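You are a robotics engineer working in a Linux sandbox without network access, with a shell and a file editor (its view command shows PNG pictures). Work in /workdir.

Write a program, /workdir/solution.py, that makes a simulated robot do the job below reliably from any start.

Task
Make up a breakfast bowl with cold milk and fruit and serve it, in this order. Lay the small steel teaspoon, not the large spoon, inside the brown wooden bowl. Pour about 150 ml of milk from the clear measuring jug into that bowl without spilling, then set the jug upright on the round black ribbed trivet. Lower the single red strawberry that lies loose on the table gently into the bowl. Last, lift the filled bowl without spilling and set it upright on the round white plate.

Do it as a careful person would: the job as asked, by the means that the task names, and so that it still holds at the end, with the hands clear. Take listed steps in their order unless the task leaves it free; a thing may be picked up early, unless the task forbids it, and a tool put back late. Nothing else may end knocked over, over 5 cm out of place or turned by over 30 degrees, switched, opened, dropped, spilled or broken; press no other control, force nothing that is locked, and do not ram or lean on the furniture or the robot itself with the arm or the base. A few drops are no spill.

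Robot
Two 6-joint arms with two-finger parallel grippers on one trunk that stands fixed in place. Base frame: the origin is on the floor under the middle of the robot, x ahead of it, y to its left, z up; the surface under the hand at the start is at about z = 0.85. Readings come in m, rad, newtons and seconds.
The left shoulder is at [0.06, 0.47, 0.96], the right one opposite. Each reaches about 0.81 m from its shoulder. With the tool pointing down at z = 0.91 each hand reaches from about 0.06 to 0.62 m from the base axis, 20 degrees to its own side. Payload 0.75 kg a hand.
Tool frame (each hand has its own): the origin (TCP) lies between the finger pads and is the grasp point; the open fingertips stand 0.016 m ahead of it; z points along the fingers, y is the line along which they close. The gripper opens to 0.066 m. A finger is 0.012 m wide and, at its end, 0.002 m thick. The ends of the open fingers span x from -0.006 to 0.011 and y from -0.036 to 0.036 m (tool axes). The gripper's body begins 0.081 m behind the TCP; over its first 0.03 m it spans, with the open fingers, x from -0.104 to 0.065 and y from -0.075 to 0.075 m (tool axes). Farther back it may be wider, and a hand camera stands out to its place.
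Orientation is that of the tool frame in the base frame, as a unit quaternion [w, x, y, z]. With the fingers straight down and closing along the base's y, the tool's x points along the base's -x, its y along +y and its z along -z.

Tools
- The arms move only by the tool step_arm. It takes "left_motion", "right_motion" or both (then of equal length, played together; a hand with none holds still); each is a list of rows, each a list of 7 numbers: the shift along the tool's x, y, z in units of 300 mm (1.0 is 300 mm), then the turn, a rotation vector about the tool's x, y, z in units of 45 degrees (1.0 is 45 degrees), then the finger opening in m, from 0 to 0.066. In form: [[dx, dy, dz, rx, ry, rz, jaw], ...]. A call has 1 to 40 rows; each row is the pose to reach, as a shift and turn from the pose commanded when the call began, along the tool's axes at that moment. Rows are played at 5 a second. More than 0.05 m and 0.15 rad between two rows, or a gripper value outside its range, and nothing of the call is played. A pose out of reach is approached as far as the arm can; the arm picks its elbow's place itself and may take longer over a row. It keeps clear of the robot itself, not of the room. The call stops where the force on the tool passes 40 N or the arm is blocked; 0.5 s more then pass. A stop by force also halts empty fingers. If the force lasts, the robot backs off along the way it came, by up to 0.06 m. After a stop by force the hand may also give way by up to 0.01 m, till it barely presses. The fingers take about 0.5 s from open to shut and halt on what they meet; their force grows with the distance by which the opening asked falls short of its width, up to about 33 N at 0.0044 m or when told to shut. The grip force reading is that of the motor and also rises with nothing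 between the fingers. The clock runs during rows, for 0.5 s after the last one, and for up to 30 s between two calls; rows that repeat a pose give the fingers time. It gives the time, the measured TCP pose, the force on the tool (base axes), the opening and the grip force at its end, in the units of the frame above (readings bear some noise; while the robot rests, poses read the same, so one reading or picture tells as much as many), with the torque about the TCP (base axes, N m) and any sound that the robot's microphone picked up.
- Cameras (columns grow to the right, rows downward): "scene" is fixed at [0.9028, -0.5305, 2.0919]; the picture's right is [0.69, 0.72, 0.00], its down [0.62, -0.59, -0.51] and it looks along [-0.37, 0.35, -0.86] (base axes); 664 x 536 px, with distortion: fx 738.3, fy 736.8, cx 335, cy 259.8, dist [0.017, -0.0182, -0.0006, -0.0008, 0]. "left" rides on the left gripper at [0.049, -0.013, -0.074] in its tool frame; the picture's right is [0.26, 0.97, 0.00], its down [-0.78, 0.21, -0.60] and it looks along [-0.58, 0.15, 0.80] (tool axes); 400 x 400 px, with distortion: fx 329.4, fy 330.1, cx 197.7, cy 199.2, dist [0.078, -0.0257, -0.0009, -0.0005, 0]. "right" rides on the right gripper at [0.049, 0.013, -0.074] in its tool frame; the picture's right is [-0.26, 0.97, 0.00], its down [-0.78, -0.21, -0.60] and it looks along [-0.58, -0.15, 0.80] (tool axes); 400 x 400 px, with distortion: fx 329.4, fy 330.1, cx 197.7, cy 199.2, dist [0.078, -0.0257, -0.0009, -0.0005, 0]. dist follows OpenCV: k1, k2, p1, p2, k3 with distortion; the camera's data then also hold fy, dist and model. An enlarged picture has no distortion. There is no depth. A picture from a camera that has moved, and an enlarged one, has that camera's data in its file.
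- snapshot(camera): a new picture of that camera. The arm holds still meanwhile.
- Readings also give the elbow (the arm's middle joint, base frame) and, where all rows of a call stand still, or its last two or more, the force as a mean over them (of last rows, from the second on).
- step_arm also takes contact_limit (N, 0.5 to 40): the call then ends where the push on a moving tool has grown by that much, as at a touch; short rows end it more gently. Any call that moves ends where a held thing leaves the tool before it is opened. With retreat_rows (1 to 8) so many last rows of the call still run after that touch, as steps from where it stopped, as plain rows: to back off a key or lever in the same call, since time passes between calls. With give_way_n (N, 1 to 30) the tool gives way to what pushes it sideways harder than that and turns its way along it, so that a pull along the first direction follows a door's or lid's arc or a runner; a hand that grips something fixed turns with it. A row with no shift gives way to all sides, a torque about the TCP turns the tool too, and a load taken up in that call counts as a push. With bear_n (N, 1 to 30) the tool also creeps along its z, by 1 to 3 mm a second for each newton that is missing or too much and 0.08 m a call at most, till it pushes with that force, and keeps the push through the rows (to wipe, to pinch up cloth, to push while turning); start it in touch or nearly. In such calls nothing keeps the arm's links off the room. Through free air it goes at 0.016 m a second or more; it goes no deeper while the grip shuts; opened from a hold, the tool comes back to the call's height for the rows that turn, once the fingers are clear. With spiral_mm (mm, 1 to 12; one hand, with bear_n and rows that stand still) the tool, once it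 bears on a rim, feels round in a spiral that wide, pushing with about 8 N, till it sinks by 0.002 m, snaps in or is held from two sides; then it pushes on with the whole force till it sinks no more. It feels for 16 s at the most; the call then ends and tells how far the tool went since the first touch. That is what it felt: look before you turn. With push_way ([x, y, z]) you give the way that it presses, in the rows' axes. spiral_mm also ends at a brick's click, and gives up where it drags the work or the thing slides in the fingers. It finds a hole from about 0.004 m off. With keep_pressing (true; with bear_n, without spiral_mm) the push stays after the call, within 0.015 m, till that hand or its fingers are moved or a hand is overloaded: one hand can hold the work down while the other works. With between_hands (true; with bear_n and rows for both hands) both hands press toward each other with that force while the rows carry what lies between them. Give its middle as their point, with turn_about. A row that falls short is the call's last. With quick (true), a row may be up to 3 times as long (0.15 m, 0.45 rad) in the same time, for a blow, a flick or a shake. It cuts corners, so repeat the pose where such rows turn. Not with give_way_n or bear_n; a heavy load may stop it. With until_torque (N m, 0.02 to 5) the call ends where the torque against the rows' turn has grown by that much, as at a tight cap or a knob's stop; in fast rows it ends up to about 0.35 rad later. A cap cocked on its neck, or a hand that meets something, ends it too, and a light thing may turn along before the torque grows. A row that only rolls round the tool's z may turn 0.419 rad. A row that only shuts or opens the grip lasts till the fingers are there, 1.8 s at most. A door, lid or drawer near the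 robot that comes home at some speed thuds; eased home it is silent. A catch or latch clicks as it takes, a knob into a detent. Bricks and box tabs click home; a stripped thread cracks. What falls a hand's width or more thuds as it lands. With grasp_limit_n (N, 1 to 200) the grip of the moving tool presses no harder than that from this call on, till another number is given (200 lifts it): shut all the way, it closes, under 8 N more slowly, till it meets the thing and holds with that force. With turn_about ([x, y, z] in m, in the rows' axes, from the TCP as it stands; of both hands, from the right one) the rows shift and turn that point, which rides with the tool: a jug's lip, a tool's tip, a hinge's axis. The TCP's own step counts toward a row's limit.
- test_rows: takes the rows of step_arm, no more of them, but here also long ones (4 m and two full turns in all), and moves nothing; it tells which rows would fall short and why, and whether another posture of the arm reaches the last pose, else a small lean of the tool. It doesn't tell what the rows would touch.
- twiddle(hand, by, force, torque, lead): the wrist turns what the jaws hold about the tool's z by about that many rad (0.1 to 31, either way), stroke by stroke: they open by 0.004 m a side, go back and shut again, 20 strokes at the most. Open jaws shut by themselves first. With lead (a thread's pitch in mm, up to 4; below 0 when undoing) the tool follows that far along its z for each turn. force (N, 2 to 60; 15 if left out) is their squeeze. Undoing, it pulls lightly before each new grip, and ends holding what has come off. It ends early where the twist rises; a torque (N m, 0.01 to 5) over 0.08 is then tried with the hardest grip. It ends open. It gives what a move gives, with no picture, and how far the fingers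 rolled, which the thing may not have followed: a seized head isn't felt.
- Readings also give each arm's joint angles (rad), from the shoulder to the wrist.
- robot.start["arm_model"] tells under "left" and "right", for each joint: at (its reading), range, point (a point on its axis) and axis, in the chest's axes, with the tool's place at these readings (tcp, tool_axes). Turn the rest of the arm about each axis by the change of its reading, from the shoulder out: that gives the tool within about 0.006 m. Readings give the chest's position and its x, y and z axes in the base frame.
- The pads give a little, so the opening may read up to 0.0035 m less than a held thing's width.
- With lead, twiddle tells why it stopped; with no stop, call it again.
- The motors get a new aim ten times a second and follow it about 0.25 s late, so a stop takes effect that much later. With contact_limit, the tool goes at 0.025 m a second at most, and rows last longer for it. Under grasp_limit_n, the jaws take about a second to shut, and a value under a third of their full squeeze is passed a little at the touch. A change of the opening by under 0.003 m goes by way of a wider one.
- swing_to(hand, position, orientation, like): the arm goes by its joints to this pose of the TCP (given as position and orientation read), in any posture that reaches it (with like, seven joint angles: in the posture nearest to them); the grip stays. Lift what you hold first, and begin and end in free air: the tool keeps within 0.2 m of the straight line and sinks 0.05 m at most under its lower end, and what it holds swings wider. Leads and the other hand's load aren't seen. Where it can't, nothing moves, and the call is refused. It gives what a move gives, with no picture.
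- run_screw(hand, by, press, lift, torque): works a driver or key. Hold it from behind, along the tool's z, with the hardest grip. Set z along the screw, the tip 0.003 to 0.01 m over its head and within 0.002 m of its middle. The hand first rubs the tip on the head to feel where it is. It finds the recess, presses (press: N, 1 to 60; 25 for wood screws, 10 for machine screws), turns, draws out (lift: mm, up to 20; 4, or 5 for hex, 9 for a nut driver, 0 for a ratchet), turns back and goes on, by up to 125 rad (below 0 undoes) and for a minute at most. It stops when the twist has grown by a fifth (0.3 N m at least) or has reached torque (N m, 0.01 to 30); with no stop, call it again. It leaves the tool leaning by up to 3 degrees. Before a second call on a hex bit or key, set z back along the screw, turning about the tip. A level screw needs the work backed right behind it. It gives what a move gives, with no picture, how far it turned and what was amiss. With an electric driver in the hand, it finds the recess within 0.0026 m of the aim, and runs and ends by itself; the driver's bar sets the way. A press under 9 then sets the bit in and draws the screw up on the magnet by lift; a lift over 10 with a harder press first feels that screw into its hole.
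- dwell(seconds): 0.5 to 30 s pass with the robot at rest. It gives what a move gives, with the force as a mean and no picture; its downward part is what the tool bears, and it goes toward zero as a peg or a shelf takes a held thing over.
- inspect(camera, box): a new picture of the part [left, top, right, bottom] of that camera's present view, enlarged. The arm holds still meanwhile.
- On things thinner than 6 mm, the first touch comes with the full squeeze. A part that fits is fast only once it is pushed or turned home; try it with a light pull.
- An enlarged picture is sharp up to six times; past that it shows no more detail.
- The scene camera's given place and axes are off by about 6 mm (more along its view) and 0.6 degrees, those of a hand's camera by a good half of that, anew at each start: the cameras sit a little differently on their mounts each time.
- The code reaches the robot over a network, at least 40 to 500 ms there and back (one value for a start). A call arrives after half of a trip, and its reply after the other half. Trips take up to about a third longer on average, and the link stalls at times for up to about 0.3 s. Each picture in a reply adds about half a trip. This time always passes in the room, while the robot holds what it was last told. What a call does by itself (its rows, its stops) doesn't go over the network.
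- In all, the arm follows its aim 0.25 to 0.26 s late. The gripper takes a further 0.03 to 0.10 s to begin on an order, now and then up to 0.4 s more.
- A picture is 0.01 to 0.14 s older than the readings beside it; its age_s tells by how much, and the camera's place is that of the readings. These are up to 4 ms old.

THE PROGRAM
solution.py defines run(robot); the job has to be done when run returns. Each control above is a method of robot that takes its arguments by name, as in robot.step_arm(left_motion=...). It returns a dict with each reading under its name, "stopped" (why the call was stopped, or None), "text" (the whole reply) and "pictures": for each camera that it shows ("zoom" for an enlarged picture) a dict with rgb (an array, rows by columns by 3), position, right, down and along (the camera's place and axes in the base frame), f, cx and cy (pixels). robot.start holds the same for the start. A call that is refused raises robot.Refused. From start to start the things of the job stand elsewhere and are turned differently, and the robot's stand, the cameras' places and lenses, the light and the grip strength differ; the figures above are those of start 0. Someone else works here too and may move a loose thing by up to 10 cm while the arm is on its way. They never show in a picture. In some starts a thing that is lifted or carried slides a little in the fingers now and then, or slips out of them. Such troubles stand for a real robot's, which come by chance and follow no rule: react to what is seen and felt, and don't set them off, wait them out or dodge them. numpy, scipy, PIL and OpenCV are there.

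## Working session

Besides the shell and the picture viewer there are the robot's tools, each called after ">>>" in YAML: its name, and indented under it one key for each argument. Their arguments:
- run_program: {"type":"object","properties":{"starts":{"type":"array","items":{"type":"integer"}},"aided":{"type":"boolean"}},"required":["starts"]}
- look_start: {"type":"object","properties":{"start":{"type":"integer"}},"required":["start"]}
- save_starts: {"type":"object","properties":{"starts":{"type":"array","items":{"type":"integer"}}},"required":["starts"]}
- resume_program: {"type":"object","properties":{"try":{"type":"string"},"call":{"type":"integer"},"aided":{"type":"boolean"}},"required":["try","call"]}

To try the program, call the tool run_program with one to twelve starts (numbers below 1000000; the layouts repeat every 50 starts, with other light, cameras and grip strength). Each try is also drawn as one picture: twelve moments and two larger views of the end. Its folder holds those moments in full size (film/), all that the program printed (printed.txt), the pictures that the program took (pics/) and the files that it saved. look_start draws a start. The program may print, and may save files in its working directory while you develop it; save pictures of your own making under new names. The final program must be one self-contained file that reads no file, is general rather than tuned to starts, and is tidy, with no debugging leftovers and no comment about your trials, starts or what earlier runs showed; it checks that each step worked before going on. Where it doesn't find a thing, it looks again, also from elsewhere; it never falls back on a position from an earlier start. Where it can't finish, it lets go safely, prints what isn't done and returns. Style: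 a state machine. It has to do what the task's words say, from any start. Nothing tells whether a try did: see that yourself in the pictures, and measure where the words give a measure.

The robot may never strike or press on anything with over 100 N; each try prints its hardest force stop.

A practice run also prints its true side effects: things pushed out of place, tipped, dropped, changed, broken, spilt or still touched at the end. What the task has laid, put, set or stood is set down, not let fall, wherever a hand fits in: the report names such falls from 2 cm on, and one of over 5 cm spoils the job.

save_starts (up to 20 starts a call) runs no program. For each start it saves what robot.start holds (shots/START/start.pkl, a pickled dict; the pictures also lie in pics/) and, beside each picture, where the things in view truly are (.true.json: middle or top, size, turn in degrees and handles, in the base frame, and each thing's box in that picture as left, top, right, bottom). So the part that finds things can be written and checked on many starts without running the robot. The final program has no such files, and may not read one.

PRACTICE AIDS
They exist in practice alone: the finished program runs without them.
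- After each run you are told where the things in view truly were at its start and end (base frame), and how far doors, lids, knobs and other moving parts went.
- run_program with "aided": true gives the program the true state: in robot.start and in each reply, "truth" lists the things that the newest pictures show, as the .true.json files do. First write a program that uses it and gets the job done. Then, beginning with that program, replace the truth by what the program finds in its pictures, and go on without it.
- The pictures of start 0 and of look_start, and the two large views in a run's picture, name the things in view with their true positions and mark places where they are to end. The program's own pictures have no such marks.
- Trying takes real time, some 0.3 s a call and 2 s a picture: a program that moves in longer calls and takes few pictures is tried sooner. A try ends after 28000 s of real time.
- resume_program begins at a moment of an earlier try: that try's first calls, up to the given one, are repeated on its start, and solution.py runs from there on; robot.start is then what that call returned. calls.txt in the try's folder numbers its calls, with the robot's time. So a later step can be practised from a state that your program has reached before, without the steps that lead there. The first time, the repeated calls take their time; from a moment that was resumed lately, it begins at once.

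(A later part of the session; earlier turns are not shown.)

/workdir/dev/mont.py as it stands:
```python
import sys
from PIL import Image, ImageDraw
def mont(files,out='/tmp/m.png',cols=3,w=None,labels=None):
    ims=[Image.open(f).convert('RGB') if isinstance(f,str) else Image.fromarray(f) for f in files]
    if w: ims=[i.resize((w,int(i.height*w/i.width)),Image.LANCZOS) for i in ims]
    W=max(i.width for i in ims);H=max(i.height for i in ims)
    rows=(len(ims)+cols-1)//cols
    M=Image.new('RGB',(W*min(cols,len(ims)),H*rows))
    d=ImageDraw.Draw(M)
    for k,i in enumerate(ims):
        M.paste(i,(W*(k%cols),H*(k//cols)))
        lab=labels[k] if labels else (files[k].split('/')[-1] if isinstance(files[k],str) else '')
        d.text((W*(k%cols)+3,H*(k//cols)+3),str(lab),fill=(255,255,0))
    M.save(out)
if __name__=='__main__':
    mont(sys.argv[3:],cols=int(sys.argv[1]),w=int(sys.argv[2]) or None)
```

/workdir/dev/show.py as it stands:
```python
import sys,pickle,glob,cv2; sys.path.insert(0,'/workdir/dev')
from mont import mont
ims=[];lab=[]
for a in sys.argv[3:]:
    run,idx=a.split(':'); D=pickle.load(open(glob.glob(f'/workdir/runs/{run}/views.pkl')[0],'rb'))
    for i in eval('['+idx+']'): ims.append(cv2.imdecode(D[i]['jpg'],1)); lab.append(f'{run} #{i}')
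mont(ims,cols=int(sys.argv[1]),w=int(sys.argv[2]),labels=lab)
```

>>> run_program:
  starts: [132,119,135,137,139,140,142,145,146,147,148,149]
  aided: true

```text
start 132: the program ran to its end; ended at 405 s after 261 calls; force stops 0; side effects: none; picture: runs/015_start132/film.png
truly, at the start (base frame, m): teaspoon middle [0.279, -0.035, 0.857], turned 81.0 degrees; wooden bowl middle [0.426, 0.0, 0.882], turned -94.0 degrees; measuring jug middle [0.396, 0.28, 0.922], turned -38.0 degrees; trivet top [0.652, 0.272, 0.868], turned 33.0 degrees; strawberry middle [0.266, -0.153, 0.863], turned -147.0 degrees; side plate middle [0.449, -0.233, 0.86], turned -84.0 degrees; trivet middle [0.652, 0.272, 0.859], turned 33.0 degrees
truly, at the end (base frame, m): teaspoon middle [0.445, -0.262, 0.9], turned 91.0 degrees; wooden bowl middle [0.452, -0.235, 0.888], turned -112.0 degrees; measuring jug middle [0.666, 0.288, 0.94], turned 83.0 degrees; strawberry middle [0.475, -0.222, 0.876], turned 80.0 degrees; side plate middle [0.449, -0.233, 0.86], turned -84.0 degrees
truly, parts that move: kitchen scale tare button slides from 0 (shut) to 2 (open) mm: -0 at the start, -0 to -0 on the way, -0 at the end; left hot plate heat dial turns from 210 (shut) to 0 (open) degrees: 210 at the start, 210 to 210 on the way, 210 at the end; dial turns from 0 (shut) to 355 (open) degrees: 0 at the start, 0 to 0 on the way, 0 at the end
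Breakfast is served, with about 144 ml of milk.

start 119: the program ran to its end; ended at 359 s after 249 calls; force stops 0; side effects: none; picture: runs/015_start119/film.png
truly, at the start (base frame, m): teaspoon middle [0.377, -0.013, 0.857], turned -87.0 degrees; wooden bowl middle [0.51, -0.081, 0.882], turned 4.0 degrees; measuring jug middle [0.38, 0.276, 0.922], turned 31.0 degrees; trivet top [0.628, 0.196, 0.868], turned -42.0 degrees; strawberry middle [0.324, -0.287, 0.863], turned -1.0 degrees; side plate middle [0.507, -0.288, 0.86], turned 83.0 degrees
truly, at the end (base frame, m): teaspoon middle [0.519, -0.261, 0.9], turned -118.0 degrees; wooden bowl middle [0.508, -0.284, 0.888], turned -7.0 degrees; measuring jug middle [0.64, 0.203, 0.94], turned 45.0 degrees; strawberry middle [0.495, -0.313, 0.881], turned 61.0 degrees; side plate middle [0.507, -0.288, 0.86], turned 83.0 degrees
truly, parts that move: kitchen scale tare button slides from 0 (shut) to 2 (open) mm: -0 at the start, -0 to -0 on the way, -0 at the end; left hot plate heat dial turns from 210 (shut) to 0 (open) degrees: 210 at the start, 210 to 210 on the way, 210 at the end; dial turns from 0 (shut) to 355 (open) degrees: 0 at the start, 0 to 0 on the way, 0 at the end
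Breakfast is served, with about 146 ml of milk.

start 135: the program ran to its end; ended at 342 s after 265 calls; force stops 0; side effects: none; picture: runs/015_start135/film.png
truly, at the start (base frame, m): teaspoon middle [0.318, 0.018, 0.857], turned 91.0 degrees; wooden bowl middle [0.447, 0.013, 0.882], turned 22.0 degrees; measuring jug middle [0.31, 0.277, 0.922], turned -19.0 degrees; trivet top [0.701, 0.232, 0.868], turned -156.0 degrees; strawberry middle [0.295, -0.159, 0.863], turned -60.0 degrees; side plate middle [0.485, -0.243, 0.86], turned -130.0 degrees
truly, at the end (base frame, m): teaspoon middle [0.481, -0.272, 0.9], turned 88.0 degrees; wooden bowl middle [0.483, -0.244, 0.888], turned -10.0 degrees; measuring jug middle [0.702, 0.248, 0.94], turned 105.0 degrees; trivet top [0.701, 0.232, 0.868], turned -156.0 degrees; strawberry middle [0.485, -0.212, 0.881], turned -96.0 degrees; side plate middle [0.485, -0.243, 0.86], turned -130.0 degrees
truly, parts that move: kitchen scale tare button slides from 0 (shut) to 2 (open) mm: -0 at the start, -0 to -0 on the way, -0 at the end; left hot plate heat dial turns from 210 (shut) to 0 (open) degrees: 210 at the start, 210 to 210 on the way, 210 at the end; dial turns from 0 (shut) to 355 (open) degrees: 0 at the start, 0 to 0 on the way, 0 at the end
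Breakfast is served, with about 149 ml of milk.

start 137: the program ran to its end; ended at 388 s after 264 calls; force stops 0; side effects: none; picture: runs/015_start137/film.png
truly, at the start (base frame, m): teaspoon middle [0.267, -0.036, 0.857], turned 108.0 degrees; wooden bowl middle [0.47, -0.135, 0.882], turned -122.0 degrees; measuring jug middle [0.351, 0.157, 0.922], turned -66.0 degrees; trivet top [0.579, 0.241, 0.868], turned 50.0 degrees; strawberry middle [0.258, -0.29, 0.863], turned 100.0 degrees; side plate middle [0.407, -0.364, 0.86], turned -5.0 degrees; kitchen scale tare button middle [0.664, -0.355, 0.869], slid to -0.0 (shut 0.0, open 0.002); trivet middle [0.579, 0.241, 0.859], turned 50.0 degrees
truly, at the end (base frame, m): teaspoon middle [0.425, -0.376, 0.898], turned 137.0 degrees; wooden bowl middle [0.409, -0.366, 0.888], turned -151.0 degrees; measuring jug middle [0.579, 0.23, 0.94], turned -138.0 degrees; strawberry middle [0.397, -0.336, 0.886], turned 174.0 degrees; side plate middle [0.407, -0.364, 0.86], turned -5.0 degrees
truly, parts that move: kitchen scale tare button slides from 0 (shut) to 2 (open) mm: -0 at the start, -0 to -0 on the way, -0 at the end; left hot plate heat dial turns from 210 (shut) to 0 (open) degrees: 210 at the start, 210 to 210 on the way, 210 at the end; right hot plate heat dial turns from 210 (shut) to 0 (open) degrees: 210 at the start, 210 to 210 on the way, 210 at the end
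Breakfast is served, with about 149 ml of milk.

start 139: the program ran to its end; ended at 456 s after 293 calls; force stops 0; side effects: none; picture: runs/015_start139/film.png
truly, at the start (base frame, m): teaspoon middle [0.277, 0.001, 0.857], turned -121.0 degrees; wooden bowl middle [0.455, 0.001, 0.882], turned 174.0 degrees; measuring jug middle [0.324, 0.273, 0.922], turned -164.0 degrees; trivet top [0.577, 0.272, 0.868], turned -83.0 degrees; strawberry middle [0.38, -0.151, 0.863], turned -35.0 degrees; side plate middle [0.39, -0.308, 0.86], turned 96.0 degrees; trivet middle [0.577, 0.272, 0.859], turned -83.0 degrees
truly, at the end (base frame, m): teaspoon middle [0.427, -0.288, 0.903], turned -168.0 degrees; wooden bowl middle [0.39, -0.303, 0.888], turned 146.0 degrees; measuring jug middle [0.572, 0.257, 0.94], turned -117.0 degrees; trivet top [0.577, 0.272, 0.868], turned -83.0 degrees; strawberry middle [0.365, -0.303, 0.879], turned 25.0 degrees; side plate middle [0.39, -0.308, 0.86], turned 96.0 degrees
truly, parts that move: kitchen scale tare button slides from 0 (shut) to 2 (open) mm: -0 at the start, -0 to -0 on the way, -0 at the end; left hot plate heat dial turns from 210 (shut) to 0 (open) degrees: 210 at the start, 210 to 210 on the way, 210 at the end
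While trying to set the bowl on the plate: the wooden bowl slipped out of the fingers.
Breakfast is served, with about 149 ml of milk.

start 140: the program ran to its end; ended at 404 s after 267 calls; force stops 0; side effects: none; picture: runs/015_start140/film.png
truly, at the start (base frame, m): teaspoon middle [0.284, -0.041, 0.857], turned -97.0 degrees; wooden bowl middle [0.405, 0.013, 0.882], turned -174.0 degrees; measuring jug middle [0.299, 0.223, 0.922], turned -96.0 degrees; trivet top [0.626, 0.22, 0.868], turned -179.0 degrees; strawberry middle [0.279, -0.216, 0.863], turned -134.0 degrees; side plate middle [0.431, -0.236, 0.86], turned 93.0 degrees; trivet middle [0.626, 0.22, 0.859], turned -179.0 degrees
truly, at the end (base frame, m): teaspoon middle [0.532, -0.194, 0.901], turned -134.0 degrees; wooden bowl middle [0.514, -0.218, 0.888], turned 158.0 degrees; measuring jug middle [0.621, 0.204, 0.94], turned -120.0 degrees; trivet top [0.626, 0.22, 0.868], turned -179.0 degrees; strawberry middle [0.491, -0.249, 0.885], turned 77.0 degrees; side plate middle [0.514, -0.222, 0.86], turned 91.0 degrees
truly, parts that move: kitchen scale tare button slides from 0 (shut) to 2 (open) mm: -0 at the start, -0 to -0 on the way, -0 at the end; left hot plate heat dial turns from 210 (shut) to 0 (open) degrees: 210 at the start, 210 to 210 on the way, 210 at the end; right hot plate heat dial turns from 210 (shut) to 0 (open) degrees: 210 at the start, 210 to 210 on the way, 210 at the end
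Breakfast is served, with about 151 ml of milk.

start 142: the program ran to its end; ended at 336 s after 262 calls; force stops 0; side effects: none; picture: runs/015_start142/film.png
truly, at the start (base frame, m): teaspoon middle [0.264, 0.036, 0.857], turned 88.0 degrees; wooden bowl middle [0.42, 0.027, 0.882], turned -94.0 degrees; measuring jug middle [0.337, 0.227, 0.922], turned -57.0 degrees; trivet top [0.627, 0.282, 0.868], turned -5.0 degrees; strawberry middle [0.26, -0.119, 0.863], turned 6.0 degrees; side plate middle [0.453, -0.207, 0.86], turned -158.0 degrees; trivet middle [0.627, 0.282, 0.859], turned -5.0 degrees
truly, at the end (base frame, m): teaspoon middle [0.472, -0.231, 0.901], turned 127.0 degrees; wooden bowl middle [0.452, -0.207, 0.888], turned -110.0 degrees; measuring jug middle [0.638, 0.293, 0.94], turned 59.0 degrees; strawberry middle [0.437, -0.19, 0.882], turned -52.0 degrees; side plate middle [0.453, -0.207, 0.86], turned -158.0 degrees
truly, parts that move: kitchen scale tare button slides from 0 (shut) to 2 (open) mm: -0 at the start, -0 to -0 on the way, -0 at the end; left hot plate heat dial turns from 210 (shut) to 0 (open) degrees: 210 at the start, 210 to 210 on the way, 210 at the end; dial turns from 0 (shut) to 355 (open) degrees: 0 at the start, 0 to 0 on the way, 0 at the end
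Breakfast is served, with about 157 ml of milk.

start 145: the program ran to its end; ended at 561 s after 357 calls; force stops 0; side effects: none; picture: runs/015_start145/film.png
truly, at the start (base frame, m): teaspoon middle [0.323, -0.082, 0.857], turned 103.0 degrees; wooden bowl middle [0.483, -0.027, 0.882], turned -107.0 degrees; measuring jug middle [0.438, 0.288, 0.922], turned 144.0 degrees; trivet top [0.684, 0.211, 0.868], turned 12.0 degrees; strawberry middle [0.311, -0.287, 0.863], turned -122.0 degrees; side plate middle [0.555, -0.302, 0.86], turned -94.0 degrees
truly, at the end (base frame, m): teaspoon middle [0.578, -0.322, 0.9], turned 148.0 degrees; wooden bowl middle [0.555, -0.306, 0.888], turned -156.0 degrees; measuring jug middle [0.685, 0.215, 0.94], turned 105.0 degrees; trivet top [0.684, 0.211, 0.868], turned 12.0 degrees; strawberry middle [0.542, -0.287, 0.885], turned -162.0 degrees; side plate middle [0.555, -0.302, 0.86], turned -94.0 degrees
truly, parts that move: kitchen scale tare button slides from 0 (shut) to 2 (open) mm: -0 at the start, -0 to -0 on the way, -0 at the end; left hot plate heat dial turns from 210 (shut) to 0 (open) degrees: 210 at the start, 210 to 210 on the way, 210 at the end; right hot plate heat dial turns from 210 (shut) to 0 (open) degrees: 210 at the start, 210 to 210 on the way, 210 at the end
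While trying to pick up the teaspoon: the teaspoon is no longer where it was.
Breakfast is served, with about 151 ml of milk.

start 146: the program ran to its end; ended at 447 s after 301 calls; force stops 0; side effects: none; picture: runs/015_start146/film.png
truly, at the start (base frame, m): teaspoon middle [0.247, -0.07, 0.857], turned -90.0 degrees; wooden bowl middle [0.377, -0.043, 0.882], turned 8.0 degrees; measuring jug middle [0.36, 0.158, 0.922], turned 39.0 degrees; trivet top [0.618, 0.131, 0.868], turned -86.0 degrees; strawberry middle [0.28, -0.206, 0.863], turned -88.0 degrees; side plate middle [0.485, -0.324, 0.86], turned 86.0 degrees; trivet middle [0.618, 0.131, 0.859], turned -86.0 degrees
truly, at the end (base frame, m): teaspoon middle [0.504, -0.303, 0.901], turned -122.0 degrees; wooden bowl middle [0.485, -0.325, 0.888], turned -9.0 degrees; measuring jug middle [0.633, 0.141, 0.94], turned 76.0 degrees; trivet top [0.618, 0.131, 0.868], turned -86.0 degrees; strawberry middle [0.472, -0.34, 0.886], turned -97.0 degrees; side plate middle [0.485, -0.324, 0.86], turned 86.0 degrees
truly, parts that move: kitchen scale tare button slides from 0 (shut) to 2 (open) mm: -0 at the start, -0 to -0 on the way, -0 at the end; dial turns from 0 (shut) to 355 (open) degrees: 0 at the start, 0 to 0 on the way, 0 at the end
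While trying to pick up the teaspoon: the teaspoon is no longer where it was.
Breakfast is served, with about 153 ml of milk.

start 147: the program ran to its end; ended at 332 s after 265 calls; force stops 0; side effects: none; picture: runs/015_start147/film.png
truly, at the start (base frame, m): teaspoon middle [0.262, 0.038, 0.857], turned 82.0 degrees; wooden bowl middle [0.43, 0.068, 0.882], turned 89.0 degrees; measuring jug middle [0.328, 0.311, 0.922], turned 127.0 degrees; trivet top [0.62, 0.313, 0.868], turned -124.0 degrees; strawberry middle [0.306, -0.2, 0.863], turned -65.0 degrees; side plate middle [0.449, -0.149, 0.86], turned -180.0 degrees; trivet middle [0.62, 0.313, 0.859], turned -124.0 degrees
truly, at the end (base frame, m): teaspoon middle [0.446, -0.177, 0.901], turned 91.0 degrees; wooden bowl middle [0.448, -0.147, 0.888], turned 71.0 degrees; measuring jug middle [0.621, 0.327, 0.94], turned 120.0 degrees; trivet top [0.62, 0.313, 0.868], turned -124.0 degrees; strawberry middle [0.45, -0.119, 0.88], turned -88.0 degrees; side plate middle [0.449, -0.149, 0.86], turned -180.0 degrees
truly, parts that move: kitchen scale tare button slides from 0 (shut) to 2 (open) mm: -0 at the start, -0 to -0 on the way, -0 at the end; left hot plate heat dial turns from 210 (shut) to 0 (open) degrees: 210 at the start, 210 to 210 on the way, 210 at the end
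Breakfast is served, with about 153 ml of milk.

start 148: the program ran to its end; ended at 355 s after 259 calls; force stops 0; side effects: none; picture: runs/015_start148/film.png
truly, at the start (base frame, m): teaspoon middle [0.299, 0.011, 0.857], turned -35.0 degrees; wooden bowl middle [0.466, -0.017, 0.882], turned 94.0 degrees; measuring jug middle [0.324, 0.218, 0.922], turned 156.0 degrees; trivet top [0.591, 0.261, 0.868], turned 53.0 degrees; strawberry middle [0.27, -0.195, 0.863], turned -99.0 degrees; side plate middle [0.415, -0.24, 0.86], turned -172.0 degrees; trivet middle [0.591, 0.261, 0.859], turned 53.0 degrees
truly, at the end (base frame, m): teaspoon middle [0.422, -0.209, 0.901], turned -106.0 degrees; wooden bowl middle [0.415, -0.24, 0.888], turned 79.0 degrees; measuring jug middle [0.58, 0.251, 0.94], turned -153.0 degrees; trivet top [0.591, 0.261, 0.868], turned 53.0 degrees; strawberry middle [0.409, -0.279, 0.884], turned 74.0 degrees; side plate middle [0.415, -0.24, 0.86], turned -172.0 degrees
truly, parts that move: kitchen scale tare button slides from 0 (shut) to 2 (open) mm: -0 at the start, -0 to -0 on the way, -0 at the end; left hot plate heat dial turns from 210 (shut) to 0 (open) degrees: 210 at the start, 210 to 210 on the way, 210 at the end
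Breakfast is served, with about 157 ml of milk.

start 149: the program ran to its end; ended at 392 s after 267 calls; force stops 0; side effects: none; picture: runs/015_start149/film.png
truly, at the start (base frame, m): teaspoon middle [0.251, -0.02, 0.857], turned -90.0 degrees; wooden bowl middle [0.442, -0.017, 0.882], turned -5.0 degrees; measuring jug middle [0.317, 0.24, 0.922], turned -3.0 degrees; trivet top [0.579, 0.316, 0.868], turned 31.0 degrees; strawberry middle [0.297, -0.061, 0.863], turned 89.0 degrees; side plate middle [0.405, -0.244, 0.86], turned 22.0 degrees
truly, at the end (base frame, m): teaspoon middle [0.419, -0.21, 0.901], turned -99.0 degrees; wooden bowl middle [0.406, -0.237, 0.888], turned -18.0 degrees; measuring jug middle [0.586, 0.331, 0.94], turned 62.0 degrees; trivet top [0.579, 0.316, 0.868], turned 31.0 degrees; strawberry middle [0.4, -0.269, 0.88], turned 51.0 degrees; side plate middle [0.405, -0.244, 0.86], turned 21.0 degrees
truly, parts that move: kitchen scale tare button slides from 0 (shut) to 2 (open) mm: -0 at the start, -0 to -0 on the way, -0 at the end; left hot plate heat dial turns from 210 (shut) to 0 (open) degrees: 210 at the start, 210 to 210 on the way, 210 at the end; dial turns from 0 (shut) to 355 (open) degrees: 0 at the start, 0 to 0 on the way, 0 at the end
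Breakfast is served, with about 153 ml of milk.
```

```bash
cd /workdir; awk '/== TAKE_BOWL/,0' runs/015_start139/log.txt | grep -v present | cut -c1-170 | head -70
```

```text
== TAKE_BOWL 318.7 cpu 42.1245 wall 1608.9806
   fit plate scene 0.8505 [ 0.395 -0.3    0.85 ] [-0.3 0.0 0.0 | 0.0 0.0 0.0] #96 true-est [-5 -8 0] yaw 96 tilt 0/0.0
   plan 0.344 right lean 13.0 cam up -0.0 [ 0.858  0.443  1.246 -0.011  1.206 -1.786]
   right look 188 err [2.4 2.2 -1.8 | 1.0 3.5 -1.5] new [-0.6 -0.3 -0.2 | -0.1 0.0 -0.0] sd [1.4 1.3 1.5 | 0.1 0.3 0.1]
      step right [ 0.412 -0.066  0.965] [0.7 0.1 -8.6 | -0.7 0.6 0.3] [3.4, 4.2, -0.6]
      step right [ 0.412 -0.066  0.965] [-0.4 0.3 -8.5 | -0.8 0.8 0.3] [9.0, 9.1, -1.4]
      step right [ 0.412 -0.066  0.965] [-0.3 0.2 -2.5 | -0.2 0.5 -0.4] [7.7, 7.8, -3.4]
   right look 140 err [2.3 1.8 -1.8 | 1.1 3.6 -1.4] new [-0.4 -0.6 -0.2 | 0.1 0.0 -0.0] sd [1.4 1.3 1.7 | 0.2 0.4 0.1]
   gone? #99 true-est [-2 -6 1] yaw 174 tilt 0/0.0
      step right [ 0.415 -0.06   0.936] [-0.1 1.8 12.0 | 0.9 -1.0 -0.3] [4.3, 2.3, 6.5]
      step right [ 0.415 -0.06   0.936] [-0.4 0.3 -1.9 | -0.0 0.0 0.4] [-2.7, -2.1, 1.8]
   right look 147 err [3.2 1.5 -0.9 | 0.9 3.4 -1.5] new [0.3 -0.4 0.7 | -0.1 -0.1 0.1] sd [1.5 1.5 1.8 | 0.1 0.4 0.1]
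   gone? #101 true-est [-2 -6 1] yaw 174 tilt 0/0.0
      step right [ 0.418 -0.055  0.907] [-1.6 0.1 -0.9 | -0.1 0.2 0.3] [4.3, 3.1, 6.6]
      step right [ 0.418 -0.055  0.907] [0.1 1.0 -1.0 | 0.1 -0.2 0.1] [6.8, 8.9, 4.4]
   right look 154 err [2.5 1.7 -2.7 | 1.0 3.7 -1.9] new [-0.9 0.2 -1.4 | 0.1 0.2 -0.1] sd [1.3 1.2 1.7 | 0.1 0.4 0.1]
   gone? #103 true-est [-2 -6 1] yaw 174 tilt 0/0.0
   at grasp [-0.2 1.0 -1.3 | 0.1 -0.2 0.0]
   width 0.0055 33.3
      step right [ 0.419 -0.054  0.94 ] [-2.3 -3.3 -18.0 | -1.8 1.9 0.3] [-1.7, -1.1, -13.3]
      step right [ 0.419 -0.054  0.94 ] [0.9 -0.9 0.5 | 0.2 -0.1 0.3] [1.6, 0.6, -10.7]
   lifted #104 true-est [-5 -9 -6] yaw 175 tilt 5/0.2 0.005
== SERVE 357.0 cpu 46.6836 wall 1708.2618
   carry 0.3612 height 0.0442
STOP stopped in row 10 (right hand): the held thing left the tool; the commanded pose is now the measured one [] [-11.5, -13.6, -4.9]
TROUBLE the wooden bowl slipped out of the fingers
   picture 105
== CHECK_BOWL 360.7 cpu 46.948 wall 1733.7289
      step right [ 0.389 -0.129  1.027] [1.2 3.1 -8.5 | -0.9 1.0 0.6] [-1.8, -0.7, -9.9]
   fit wooden bowl scene 0.0934 [ 0.452 -0.023  0.85 ] [4.7 33.7 0.0 | 0.0 0.0 0.0] #106 true-est [2 11 1] yaw -179 tilt 0/0.0
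   fit wooden bowl scene 0.7113 [ 0.456 -0.006  0.85 ] [3.7 2.0 0.0 | 0.0 0.0 0.0] #107 true-est [-2 -6 1] yaw 174 tilt 0/0.0
== TAKE_BOWL 373.7 cpu 47.6684 wall 1763.5855
   fit plate scene 0.8521 [ 0.395 -0.3    0.85 ] [0.0 -0.3 0.0 | 0.0 0.0 0.0] #108 true-est [-5 -8 0] yaw 96 tilt 0/0.0
   plan 0.3382 right lean 13.0 cam up -0.0 [ 0.843  0.406  1.305 -0.006  1.183 -1.804]
   right look 187 err [2.5 2.4 -1.8 | 1.0 3.6 -1.4] new [0.1 0.2 -0.1 | -0.0 0.1 0.0] sd [1.4 1.3 1.6 | 0.1 0.3 0.1]
      step right [ 0.41  -0.079  0.965] [0.4 0.7 -8.1 | -0.7 0.8 0.0] [8.7, 11.1, 4.2]
      step right [ 0.41  -0.079  0.965] [-0.1 0.6 -9.0 | -0.7 0.9 -0.1] [14.9, 17.2, 2.8]
      step right [ 0.41  -0.079  0.965] [-0.1 -0.6 1.1 | 0.0 -0.4 0.3] [14.6, 16.2, 2.0]
   right look 175 err [2.7 2.4 -1.8 | 1.1 3.5 -1.4] new [0.1 0.2 0.0 | 0.0 -0.0 0.0] sd [1.7 1.6 1.9 | 0.1 0.3 0.0]
   gone? #111 true-est [-2 -6 1] yaw 174 tilt 0/0.0
      step right [ 0.414 -0.073  0.936] [-0.3 -0.4 7.9 | 0.9 -0.9 0.0] [4.3, 3.7, 7.0]
      step right [ 0.414 -0.073  0.936] [-2.4 -1.2 -5.4 | -0.3 0.6 -0.1] [-14.2, -14.7, -3.6]
      step right [ 0.414 -0.073  0.936] [-0.4 0.4 -0.9 | -0.2 0.2 0.0] [-11.4, -11.9, -5.6]
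   right look 138 err [3.0 2.1 -1.5 | 1.0 3.5 -1.6] new [0.2 0.1 0.1 | -0.0 0.0 0.0] sd [1.4 1.4 1.7 | 0.1 0.4 0.1]
   gone? #113 true-est [-2 -6 1] yaw 174 tilt 0/0.0
      step right [ 0.417 -0.067  0.907] [-0.1 2.4 1.7 | -0.2 0.2 0.0] [3.9, 3.8, 6.2]
      step right [ 0.417 -0.067  0.907] [-0.5 -1.3 -5.8 | -0.0 0.5 0.1] [10.9, 13.8, 1.7]
      step right [ 0.417 -0.067  0.907] [-1.3 -1.1 -6.1 | -0.3 0.4 0.1] [0.7, -1.3, -5.7]
      step right [ 0.417 -0.067  0.907] [-0.9 -0.9 -3.1 | -0.6 0.3 0.2] [-2.4, -4.0, -9.4]
      step right [ 0.417 -0.067  0.907] [-0.4 -0.1 -1.2 | -0.2 0.2 -0.3] [1.6, 1.2, -5.9]
   right look 150 err [3.3 1.9 -1.6 | 1.0 3.4 -1.8] new [0.1 0.1 0.0 | 0.0 -0.0 0.0] sd [1.3 1.2 1.7 | 0.1 0.4 0.1]
   gone? #115 true-est [-2 -6 1] yaw 174 tilt 0/0.0
   at grasp [-0.4 -0.1 -1.2 | -0.2 0.2 -0.3]
   width 0.0049 32.8
      step right [ 0.416 -0.068  0.945] [-2.4 -3.5 -14.4 | -1.7 1.3 -0.0] [-0.8, -1.3, -13.3]
      step right [ 0.416 -0.068  0.945] [-0.7 0.2 -0.1 | -0.4 0.3 0.1] [-0.5, -0.3, -12.2]
   lifted #116 true-est [-5 -9 -1] yaw 175 tilt 4/0.5 0.0049
== SERVE 416.2 cpu 52.0358 wall 1847.8889
   carry 0.2973 height 0.0443
   part [1.7 1.9 7.7 | 1.8 -1.0 0.3] bend 1.8807
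   part [0.4 -1.2 5.9 | 1.4 -1.3 -0.5] bend 2.0806
   brought #117 true-est [-8 -7 -3] yaw 176 tilt 2/1.9 0.0049
   right look 53 err [10.5 5.4 -2.7 | 1.6 6.9 -2.3] new [6.4 -0.1 -0.6 | -0.5 4.2 -0.1] sd [6.1 3.1 3.7 | 0.8 2.3 0.5]
   gone? #119 true-est [-5 -8 0] yaw 96 tilt 0/0.0
      step right [ 0.33  -0.334  0.937] [-0.8 -1.8 4.8 | 0.5 -0.6 0.0] [0.5, -0.9, 2.9]
      step right [ 0.33  -0.334  0.937] [-1.1 -1.4 -0.7 | 0.1 0.3 0.1] [-7.2, -5.2, -4.3]
      step right [ 0.33  -0.334  0.932] [0.1 1.6 -0.2 | 0.4 -0.1 0.0] [2.7, -1.7, 5.3]
      down [0.1 1.6 15.1 | 0.4 -0.1 0.0] 0 [2.7, -1.7, 5.3]
      step right [ 0.33  -0.334  0.928] [-0.1 -0.0 -0.2 | -0.2 -0.0 -0.1] [2.8, 0.4, 5.5]
      down [-0.1 -0.0 10.8 | -0.2 -0.0 -0.1] 0 [2.8, 0.4, 5.5]
```

```bash
cd /workdir && grep -E "==|TROUBLE|fit|plan" runs/015_start145/log.txt | cut -c1-170 | head -70; grep -c "hand" runs/015_*/log.txt
```

```text
== SURVEY 0.0 cpu 0.6424 wall 0.0496
== CHECK_SPOON 10.7 cpu 3.4926 wall 31.3288
   fit plate scene 0.8321 [ 0.564 -0.295  0.85 ] [-1.7 1.0 0.0 | 0.0 0.0 0.0] #6 true-est [-9 -7 0] yaw -94 tilt 0/0.0
   fit trivet scene 0.5279 [0.691 0.216 0.85 ] [-0.7 2.0 0.0 | 0.0 0.0 0.0] #7
   fit wooden bowl scene 0.696 [ 0.493 -0.023  0.85 ] [-0.7 3.0 0.0 | 0.0 0.0 0.0] #8 true-est [-10 -4 1] yaw -107 tilt 0/0.0
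   fit jug scene 0.6723 [0.459 0.283 0.85 ] [1.3 3.0 0.0 | 0.0 0.0 144.0] #9 true-est [-10 -4 -0] yaw 0 tilt 0/0.0
   fit strawberry scene 0.3854 [ 0.322 -0.281  0.85 ] [2.4 3.4 0.0 | -0.0 -0.0 -127.5] #10 true-est [-11 -6 0] yaw 6 tilt 21/0.0
   fit teaspoon scene 0.5582 [ 0.322 -0.029  0.85 ] [2.0 11.6 0.0 | 0.0 0.0 103.6] #11 true-est [-10 -8 0] yaw -1 tilt 0/0.0
== TAKE_SPOON 10.7 cpu 5.8144 wall 51.0728
   plan 0.5497 right lean 15.0 cam up 0.2588 [ 1.105  0.635  1.058 -0.257  1.646 -0.705]
TROUBLE the teaspoon is no longer where it was
== CHECK_SPOON 40.6 cpu 7.2537 wall 100.2609
   fit wooden bowl scene 0.0424 [ 0.463 -0.024  0.85 ] [-30.0 -1.3 0.0 | 0.0 0.0 0.0] #20 true-est [-83 -45 1] yaw -103 tilt 0/0.0
   fit wooden bowl scene 0.6472 [ 0.392 -0.065  0.85 ] [-0.3 -2.7 0.0 | 0.0 0.0 0.0] #21 true-est [-12 -4 1] yaw -103 tilt 0/0.0
   fit teaspoon scene 0.3197 [0.306 0.012 0.858] [-15.8 41.4 8.2 | -25.9 -29.5 67.8] #22 true-est [-16 -91 -34] yaw -71 tilt 0/36.9
   fit teaspoon scene 0.3318 [0.643 0.226 0.868] [30.4 -26.6 18.0 | -0.0 -0.0 -160.1] #23 true-est [-363 -324 -18] yaw -97 tilt 0/0.0
   fit teaspoon scene 0.3744 [ 0.712 -0.246  0.852] [-3.6 -4.4 1.8 | -4.8 8.7 57.8] #24 true-est [-366 202 -9] yaw 45 tilt 0/9.5
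   fit teaspoon scene 0.367 [ 0.725 -0.323  0.85 ] [7.0 -31.6 0.0 | 0.0 0.0 178.3] #25 true-est [-447 242 0] yaw -75 tilt 0/0.0
   fit teaspoon scene 0.3592 [0.744 0.224 0.868] [-20.4 3.6 18.0 | 0.0 0.0 1.6] #26 true-est [-375 -304 -18] yaw 101 tilt 0/0.0
   fit teaspoon scene 0.3524 [0.74  0.247 0.868] [-10.4 -27.0 18.0 | 0.0 0.0 1.7] #27 true-est [-371 -328 -18] yaw 101 tilt 0/0.0
   fit teaspoon scene 0.1705 [ 0.415 -0.081  0.866] [23.0 -16.0 16.2 | -32.6 26.5 97.9] #28 true-est [-98 31 -42] yaw 1 tilt 0/36.9
   fit teaspoon scene 0.3344 [0.658 0.206 0.868] [-33.0 -10.0 18.0 | -0.0 -0.0 -157.7] #29 true-est [-378 -305 -18] yaw -99 tilt 0/0.0
   fit teaspoon scene 0.1027 [ 0.558 -0.281  0.858] [-6.4 14.4 8.2 | -7.0 3.4 127.9] #30 true-est [-263 234 -13] yaw -25 tilt 0/6.2
   fit teaspoon hand 0.353 [ 0.322 -0.029  0.858] [0.0 0.0 8.2 | -36.7 -4.3 -13.3] #31 true-est [1 -20 -34] yaw 13 tilt 0/36.9
   fit teaspoon hand 0.3517 [ 0.322 -0.029  0.858] [9.4 19.0 8.2 | -28.8 28.9 86.4] #31 true-est [1 -20 -34] yaw 13 tilt 0/36.9
   fit teaspoon hand 0.3957 [ 0.318 -0.03   0.858] [-0.4 -22.0 8.2 | -29.6 28.4 88.9] #31 true-est [4 -19 -34] yaw 11 tilt 0/36.9
   fit teaspoon hand 0.1957 [0.33  0.023 0.85 ] [5.6 -18.6 0.0 | -0.0 -0.0 -157.8] #31 true-est [-50 -122 0] yaw -99 tilt 0/0.0
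   fit teaspoon hand 0.3777 [ 0.343 -0.125  0.858] [-3.8 13.6 8.2 | 21.0 32.7 -63.0] #31 true-est [-7 13 -34] yaw 168 tilt 0/36.9
   fit teaspoon hand 0.1762 [ 0.49  -0.258  0.865] [-2.8 -15.0 14.8 | -1.3 -7.3 -19.7] #31 true-est [-123 161 -9] yaw 123 tilt 0/7.4
   fit teaspoon hand 0.1239 [ 0.411 -0.056  0.866] [19.6 9.0 16.0 | 29.9 28.3 -89.6] #31 true-est [-90 -59 -42] yaw -164 tilt 0/36.9
   fit teaspoon hand 0.0419 [0.681 0.205 0.868] [-10.2 -11.4 18.0 | 0.0 0.0 59.6] #31 true-est [-335 -247 -18] yaw 43 tilt 0/0.0
   fit teaspoon hand 0.2434 [ 0.578 -0.292  0.858] [14.0 3.0 8.2 | 1.4 6.4 -25.2] #31 true-est [-215 191 -13] yaw 128 tilt 0/6.5
   fit teaspoon hand 0.3252 [ 0.321 -0.026  0.858] [-1.0 3.4 8.2 | -36.7 -4.2 -13.7] #32 true-est [2 -23 -34] yaw 14 tilt 0/36.9
   fit teaspoon hand 0.3944 [ 0.317 -0.032  0.858] [3.4 16.6 8.2 | -30.7 27.7 92.2] #32 true-est [2 -18 -34] yaw 7 tilt 0/36.9
   fit teaspoon hand 0.3296 [ 0.321 -0.026  0.858] [2.4 -18.0 8.2 | -28.8 28.9 86.3] #32 true-est [2 -23 -34] yaw 13 tilt 0/36.9
   fit teaspoon hand 0.215 [0.338 0.021 0.85 ] [16.4 -16.4 0.0 | -0.0 -0.0 -176.1] #32 true-est [-61 -106 0] yaw -81 tilt 0/0.0
   fit teaspoon hand 0.2291 [ 0.332 -0.121  0.85 ] [-14.8 15.8 0.0 | 0.0 0.0 -70.7] #32 true-est [6 -4 0] yaw 174 tilt 0/0.0
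   fit teaspoon hand 0.172 [ 0.484 -0.261  0.866] [-6.0 -13.2 16.0 | -1.4 -7.9 -20.5] #32 true-est [-117 163 -10] yaw 124 tilt 0/8.0
   fit teaspoon hand 0.1125 [ 0.413 -0.052  0.866] [21.0 13.0 16.1 | 27.2 29.8 -81.7] #32 true-est [-87 -63 -42] yaw -172 tilt 0/36.9
   fit teaspoon hand 0.0387 [0.686 0.2   0.868] [-5.8 -16.4 18.0 | 0.0 0.0 62.9] #32 true-est [-342 -241 -18] yaw 40 tilt 0/0.0
   fit teaspoon hand 0.2171 [ 0.582 -0.302  0.858] [17.4 -6.8 8.1 | 1.3 5.7 -26.0] #32 true-est [-218 200 -13] yaw 129 tilt 0/5.8
   fit teaspoon hand 0.3993 [ 0.325 -0.018  0.85 ] [3.4 11.6 0.0 | 0.0 0.0 116.1] #33 true-est [-38 -94 0] yaw -117 tilt 0/0.0
   fit teaspoon hand 0.4013 [ 0.326 -0.018  0.85 ] [4.0 -16.0 0.0 | -0.0 -0.0 -140.2] #33 true-est [-38 -93 0] yaw -117 tilt 0/0.0
   fit teaspoon hand 0.4307 [ 0.325 -0.019  0.85 ] [3.0 23.6 0.0 | -0.0 -0.0 -134.7] #33 true-est [-34 -96 0] yaw -122 tilt 0/0.0
   fit teaspoon hand 0.3752 [0.685 0.279 0.868] [45.0 4.8 18.0 | 0.0 0.0 158.9] #33 true-est [-404 -344 -18] yaw -56 tilt 0/0.0
   fit teaspoon hand 0.3807 [0.788 0.234 0.853] [7.0 41.2 3.2 | 3.2 16.2 -22.4] #33 true-est [-426 -332 -16] yaw 126 tilt 0/16.4
   fit teaspoon hand 0.379 [0.788 0.235 0.853] [3.0 1.0 3.2 | 3.2 16.2 -21.8] #33 true-est [-426 -332 -16] yaw 125 tilt 0/16.4
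   fit teaspoon hand 0.1462 [ 0.4   -0.05   0.865] [8.6 15.0 15.4 | -48.1 9.6 150.8] #33 true-est [-108 -19 -41] yaw -54 tilt 0/35.4
   fit teaspoon hand 0.3326 [0.731 0.211 0.868] [39.6 -5.2 18.0 | 0.0 0.0 8.3] #33 true-est [-362 -286 -18] yaw 95 tilt 0/0.0
   fit teaspoon hand 0.0 [ 0.539 -0.32   0.859] [-25.2 -25.2 8.8 | 0.4 9.3 -5.0] #33 true-est [-172 234 -16] yaw 108 tilt 0/9.3
   fit teaspoon hand 0.0345 [ 0.319 -0.021  0.852] [-6.0 -2.6 2.0 | 2.6 -10.6 -62.6] #34 true-est [-37 -47 -10] yaw -60 tilt 0/10.4
   fit teaspoon hand 0.1344 [ 0.365 -0.164  0.858] [4.0 18.0 8.2 | 47.0 13.7 -141.0] #34 true-est [-69 64 -34] yaw -110 tilt 0/36.9
   fit teaspoon hand 0.171 [ 0.375 -0.358  0.85 ] [-16.0 14.4 0.0 | 0.0 0.0 135.5] #34 true-est [-84 308 0] yaw -33 tilt 0/0.0
   fit teaspoon hand 0.2552 [ 0.479 -0.374  0.85 ] [-15.0 -20.0 0.0 | 0.0 0.0 -77.9] #34 true-est [-146 248 0] yaw -179 tilt 0/0.0
   fit teaspoon hand 0.2342 [ 0.68  -0.241  0.85 ] [-17.6 -2.0 0.0 | 0.0 0.0 101.7] #34 true-est [-367 204 0] yaw 1 tilt 0/0.0
   fit teaspoon hand 0.3084 [ 0.698 -0.288  0.85 ] [-9.4 24.4 0.0 | -0.0 -0.0 -95.0] #34 true-est [-379 160 0] yaw -162 tilt 0/0.0
   fit teaspoon hand 0.1099 [ 0.386 -0.049  0.864] [-6.0 15.4 14.3 | -15.7 28.7 55.8] #34 true-est [-43 -3 -37] yaw 46 tilt 0/31.4
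   fit teaspoon hand 0.0442 [0.668 0.21  0.868] [-23.8 -5.6 18.0 | 0.0 0.0 81.2] #34 true-est [-337 -247 -18] yaw 22 tilt 0/0.0
   fit teaspoon hand 0.1562 [ 0.584 -0.314  0.859] [19.4 -19.4 8.6 | -4.6 7.1 65.0] #34 true-est [-242 273 -15] yaw 38 tilt 0/8.0
   fit teaspoon hand 0.0364 [ 0.313 -0.009  0.85 ] [-12.0 9.6 0.0 | 0.0 0.0 53.2] #35 true-est [17 -118 0] yaw -176 tilt 0/0.0
   fit teaspoon hand 0.302 [0.284 0.196 0.85 ] [-7.4 27.4 0.0 | -0.0 -0.0 -92.2] #35 true-est [37 -324 0] yaw -165 tilt 0/0.0
   fit teaspoon hand 0.3384 [0.411 0.343 0.85 ] [12.6 -4.6 0.0 | 0.0 0.0 86.1] #35 true-est [-84 -379 0] yaw 17 tilt 0/0.0
   fit teaspoon hand 0.1935 [0.627 0.179 0.868] [14.4 -4.0 18.0 | -0.0 -0.0 -174.2] #35 true-est [-350 -265 -18] yaw -83 tilt 0/0.0
   fit teaspoon hand 0.3596 [0.763 0.258 0.868] [17.4 -22.4 18.0 | 0.0 0.0 87.0] #35 true-est [-438 -294 -18] yaw 16 tilt 0/0.0
   fit teaspoon hand 0.3354 [0.783 0.212 0.85 ] [7.2 -25.8 0.0 | 0.0 0.0 78.6] #35 true-est [-451 -249 0] yaw 24 tilt 0/0.0
   fit teaspoon hand 0.0167 [ 0.414 -0.051  0.866] [22.2 14.0 16.1 | 33.0 26.2 -99.1] #35 true-est [-98 -63 -42] yaw -154 tilt 0/36.9
   fit teaspoon hand 0.2261 [0.721 0.221 0.868] [29.8 5.0 18.0 | 0.0 0.0 18.0] #35 true-est [-354 -289 -18] yaw 85 tilt 0/0.0
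   fit teaspoon hand 0.0 [ 0.539 -0.32   0.859] [-25.2 -25.2 8.8 | 0.4 9.3 -5.0] #35 true-est [-172 234 -16] yaw 108 tilt 0/9.3
   fit teaspoon hand 0.0341 [ 0.341 -0.015  0.875] [16.6 4.2 25.2 | 12.0 -22.7 -34.2] #36 true-est [-56 -74 -44] yaw -88 tilt 0/25.3
   fit teaspoon hand 0.2351 [0.477 0.014 0.85 ] [-24.8 -34.6 0.0 | 0.0 0.0 -41.9] #36 true-est [-119 -127 0] yaw 145 tilt 0/0.0
runs/015_start119/log.txt:0
runs/015_start132/log.txt:1
runs/015_start135/log.txt:0
runs/015_start137/log.txt:1
runs/015_start139/log.txt:1
runs/015_start140/log.txt:0
runs/015_start142/log.txt:0
runs/015_start145/log.txt:72
runs/015_start146/log.txt:1
runs/015_start147/log.txt:3
runs/015_start148/log.txt:1
runs/015_start149/log.txt:1
```

```bash
cd /workdir && grep -E "==|TROUBLE|fit|plan|width|gone|lifted|brought|opened" runs/015_start145/log.txt | sed -n 72,125p | grep -vE "hand 0\.[0-2]" | cut -c1-150; python3 dev/show.py 3 440 015_start145:22,31,32,33,37,38
```

```text
   fit teaspoon hand 0.3192 [0.631 0.184 0.868] [-2.4 -10.4 18.0 | -0.0 -0.0 -163.9] #36 true-est [-352 -279 -18] yaw -93 tilt 0/0.0
   fit teaspoon hand 0.3596 [0.777 0.249 0.853] [-3.4 35.2 3.2 | -4.1 16.1 28.5] #36 true-est [-417 -311 -16] yaw 74 tilt 0/16.4
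   fit teaspoon hand 0.4092 [0.759 0.288 0.853] [-9.6 -8.6 3.2 | -3.6 16.2 24.8] #36 true-est [-398 -352 -16] yaw 78 tilt 0/16.4
   fit teaspoon hand 0.4088 [0.759 0.288 0.853] [-26.0 33.4 3.2 | -3.6 16.2 24.8] #36 true-est [-398 -352 -16] yaw 78 tilt 0/16.4
   fit teaspoon hand 0.3239 [0.733 0.192 0.868] [41.8 -23.8 18.0 | 0.0 0.0 -2.7] #36 true-est [-364 -276 -18] yaw 106 tilt 0/0.0
   fit teaspoon hand 0.3414 [ 0.574 -0.406  0.853] [26.4 2.8 3.2 | 19.3 7.8 -134.7] #37 true-est [-282 294 -16] yaw -121 tilt 0/16.3
   fit teaspoon hand 0.3033 [ 0.603 -0.403  0.854] [-9.4 -14.4 3.8 | 1.7 18.9 -10.3] #37 true-est [-240 314 -18] yaw 113 tilt 0/19.0
   fit teaspoon hand 0.3052 [ 0.603 -0.404  0.854] [-10.8 25.6 3.8 | 1.8 18.9 -10.8] #37 true-est [-240 314 -18] yaw 114 tilt 0/19.0
   fit teaspoon hand 0.3318 [ 0.707 -0.214  0.85 ] [-30.0 27.6 0.0 | 0.0 0.0 85.2] #37 true-est [-380 178 0] yaw 18 tilt 0/0.0
   fit teaspoon hand 0.3678 [ 0.705 -0.302  0.85 ] [-34.6 -8.0 0.0 | 0.0 0.0 -84.6] #37 true-est [-378 175 0] yaw -172 tilt 0/0.0
   fit teaspoon hand 0.4171 [0.787 0.242 0.853] [42.4 -39.2 3.2 | -8.3 15.0 57.7] #38 true-est [-442 -289 -16] yaw 45 tilt 0/16.4
   fit teaspoon hand 0.4173 [0.787 0.242 0.853] [9.4 7.4 3.2 | -8.3 15.0 57.6] #38 true-est [-442 -289 -16] yaw 45 tilt 0/16.4
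== TAKE_SPOON 182.5 cpu 65.447 wall 364.2683
== FETCH_BOWL 182.5 cpu 69.4266 wall 368.3618
   plan 0.1035 right lean 13.0 cam up -0.0 [ 0.702  0.288  1.487  0.114  1.262 -2.676]
   gone? #41 true-est [-12 -4 1] yaw -103 tilt 0/0.0
   gone? #43 true-est [-12 -4 1] yaw -103 tilt 0/0.0
   gone? #45 true-est [-12 -4 1] yaw -103 tilt 0/0.0
   width 0.0048 29.9
   lifted #46 true-est [-8 -9 -4] yaw -107 tilt 4/0.1 0.0046
== PARK_BOWL 219.1 cpu 74.8896 wall 435.8265
   brought #47 true-est [-9 -10 -5] yaw -107 tilt 4/0.2 0.0046
   opened [-1.7 -6.9 6.4 | -0.8 0.9 -0.2] #49 true-est [-10 -10 -1] yaw -107 tilt 0/0.4
== CHECK_SPOON 244.0 cpu 75.5759 wall 491.5126
   fit wooden bowl scene 0.6957 [ 0.498 -0.05   0.85 ] [1.3 -5.0 0.0 | 0.0 0.0 0.0] #50 true-est [-11 -5 1] yaw -107 tilt 0/0.0
   fit teaspoon scene 0.5375 [ 0.322 -0.03   0.85 ] [-2.4 -10.8 0.0 | -0.0 -0.0 -121.9] #51 true-est [-10 -8 0] yaw -0 tilt 0/0.0
== TAKE_SPOON 257.9 cpu 76.3876 wall 517.5343
   plan 0.4396 right lean 0.0 cam up -0.0 [ 1.006  0.43   1.373 -0.096  1.34  -0.809]
   gone? #54 true-est [-10 -8 0] yaw -0 tilt 0/0.0
   gone? #56 true-est [-10 -8 0] yaw -0 tilt 0/0.0
   gone? #58 true-est [-10 -8 0] yaw -0 tilt 0/0.0
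   width 0.0055 29.6
   lifted #59 true-est [-10 -7 1] yaw -0 tilt 0/0.2 0.0055
== LAY_SPOON 289.5 cpu 79.0641 wall 574.7305
   brought #60 true-est [-9 -9 1] yaw -1 tilt 31/31.3 0.0055
   gone? #62 true-est [-11 -5 1] yaw -107 tilt 0/0.0
   opened [-2.6 -1.3 33.5 | -1.0 1.0 -0.1] #63 true-est [-9 -6 -4] yaw 1 tilt 31/30.6
== CHECK_SPOON 306.6 cpu 79.937 wall 615.2273
   fit wooden bowl scene 0.6967 [ 0.498 -0.05   0.85 ] [0.0 -0.3 0.0 | 0.0 0.0 0.0] #64 true-est [-11 -5 1] yaw -107 tilt 0/0.0
```

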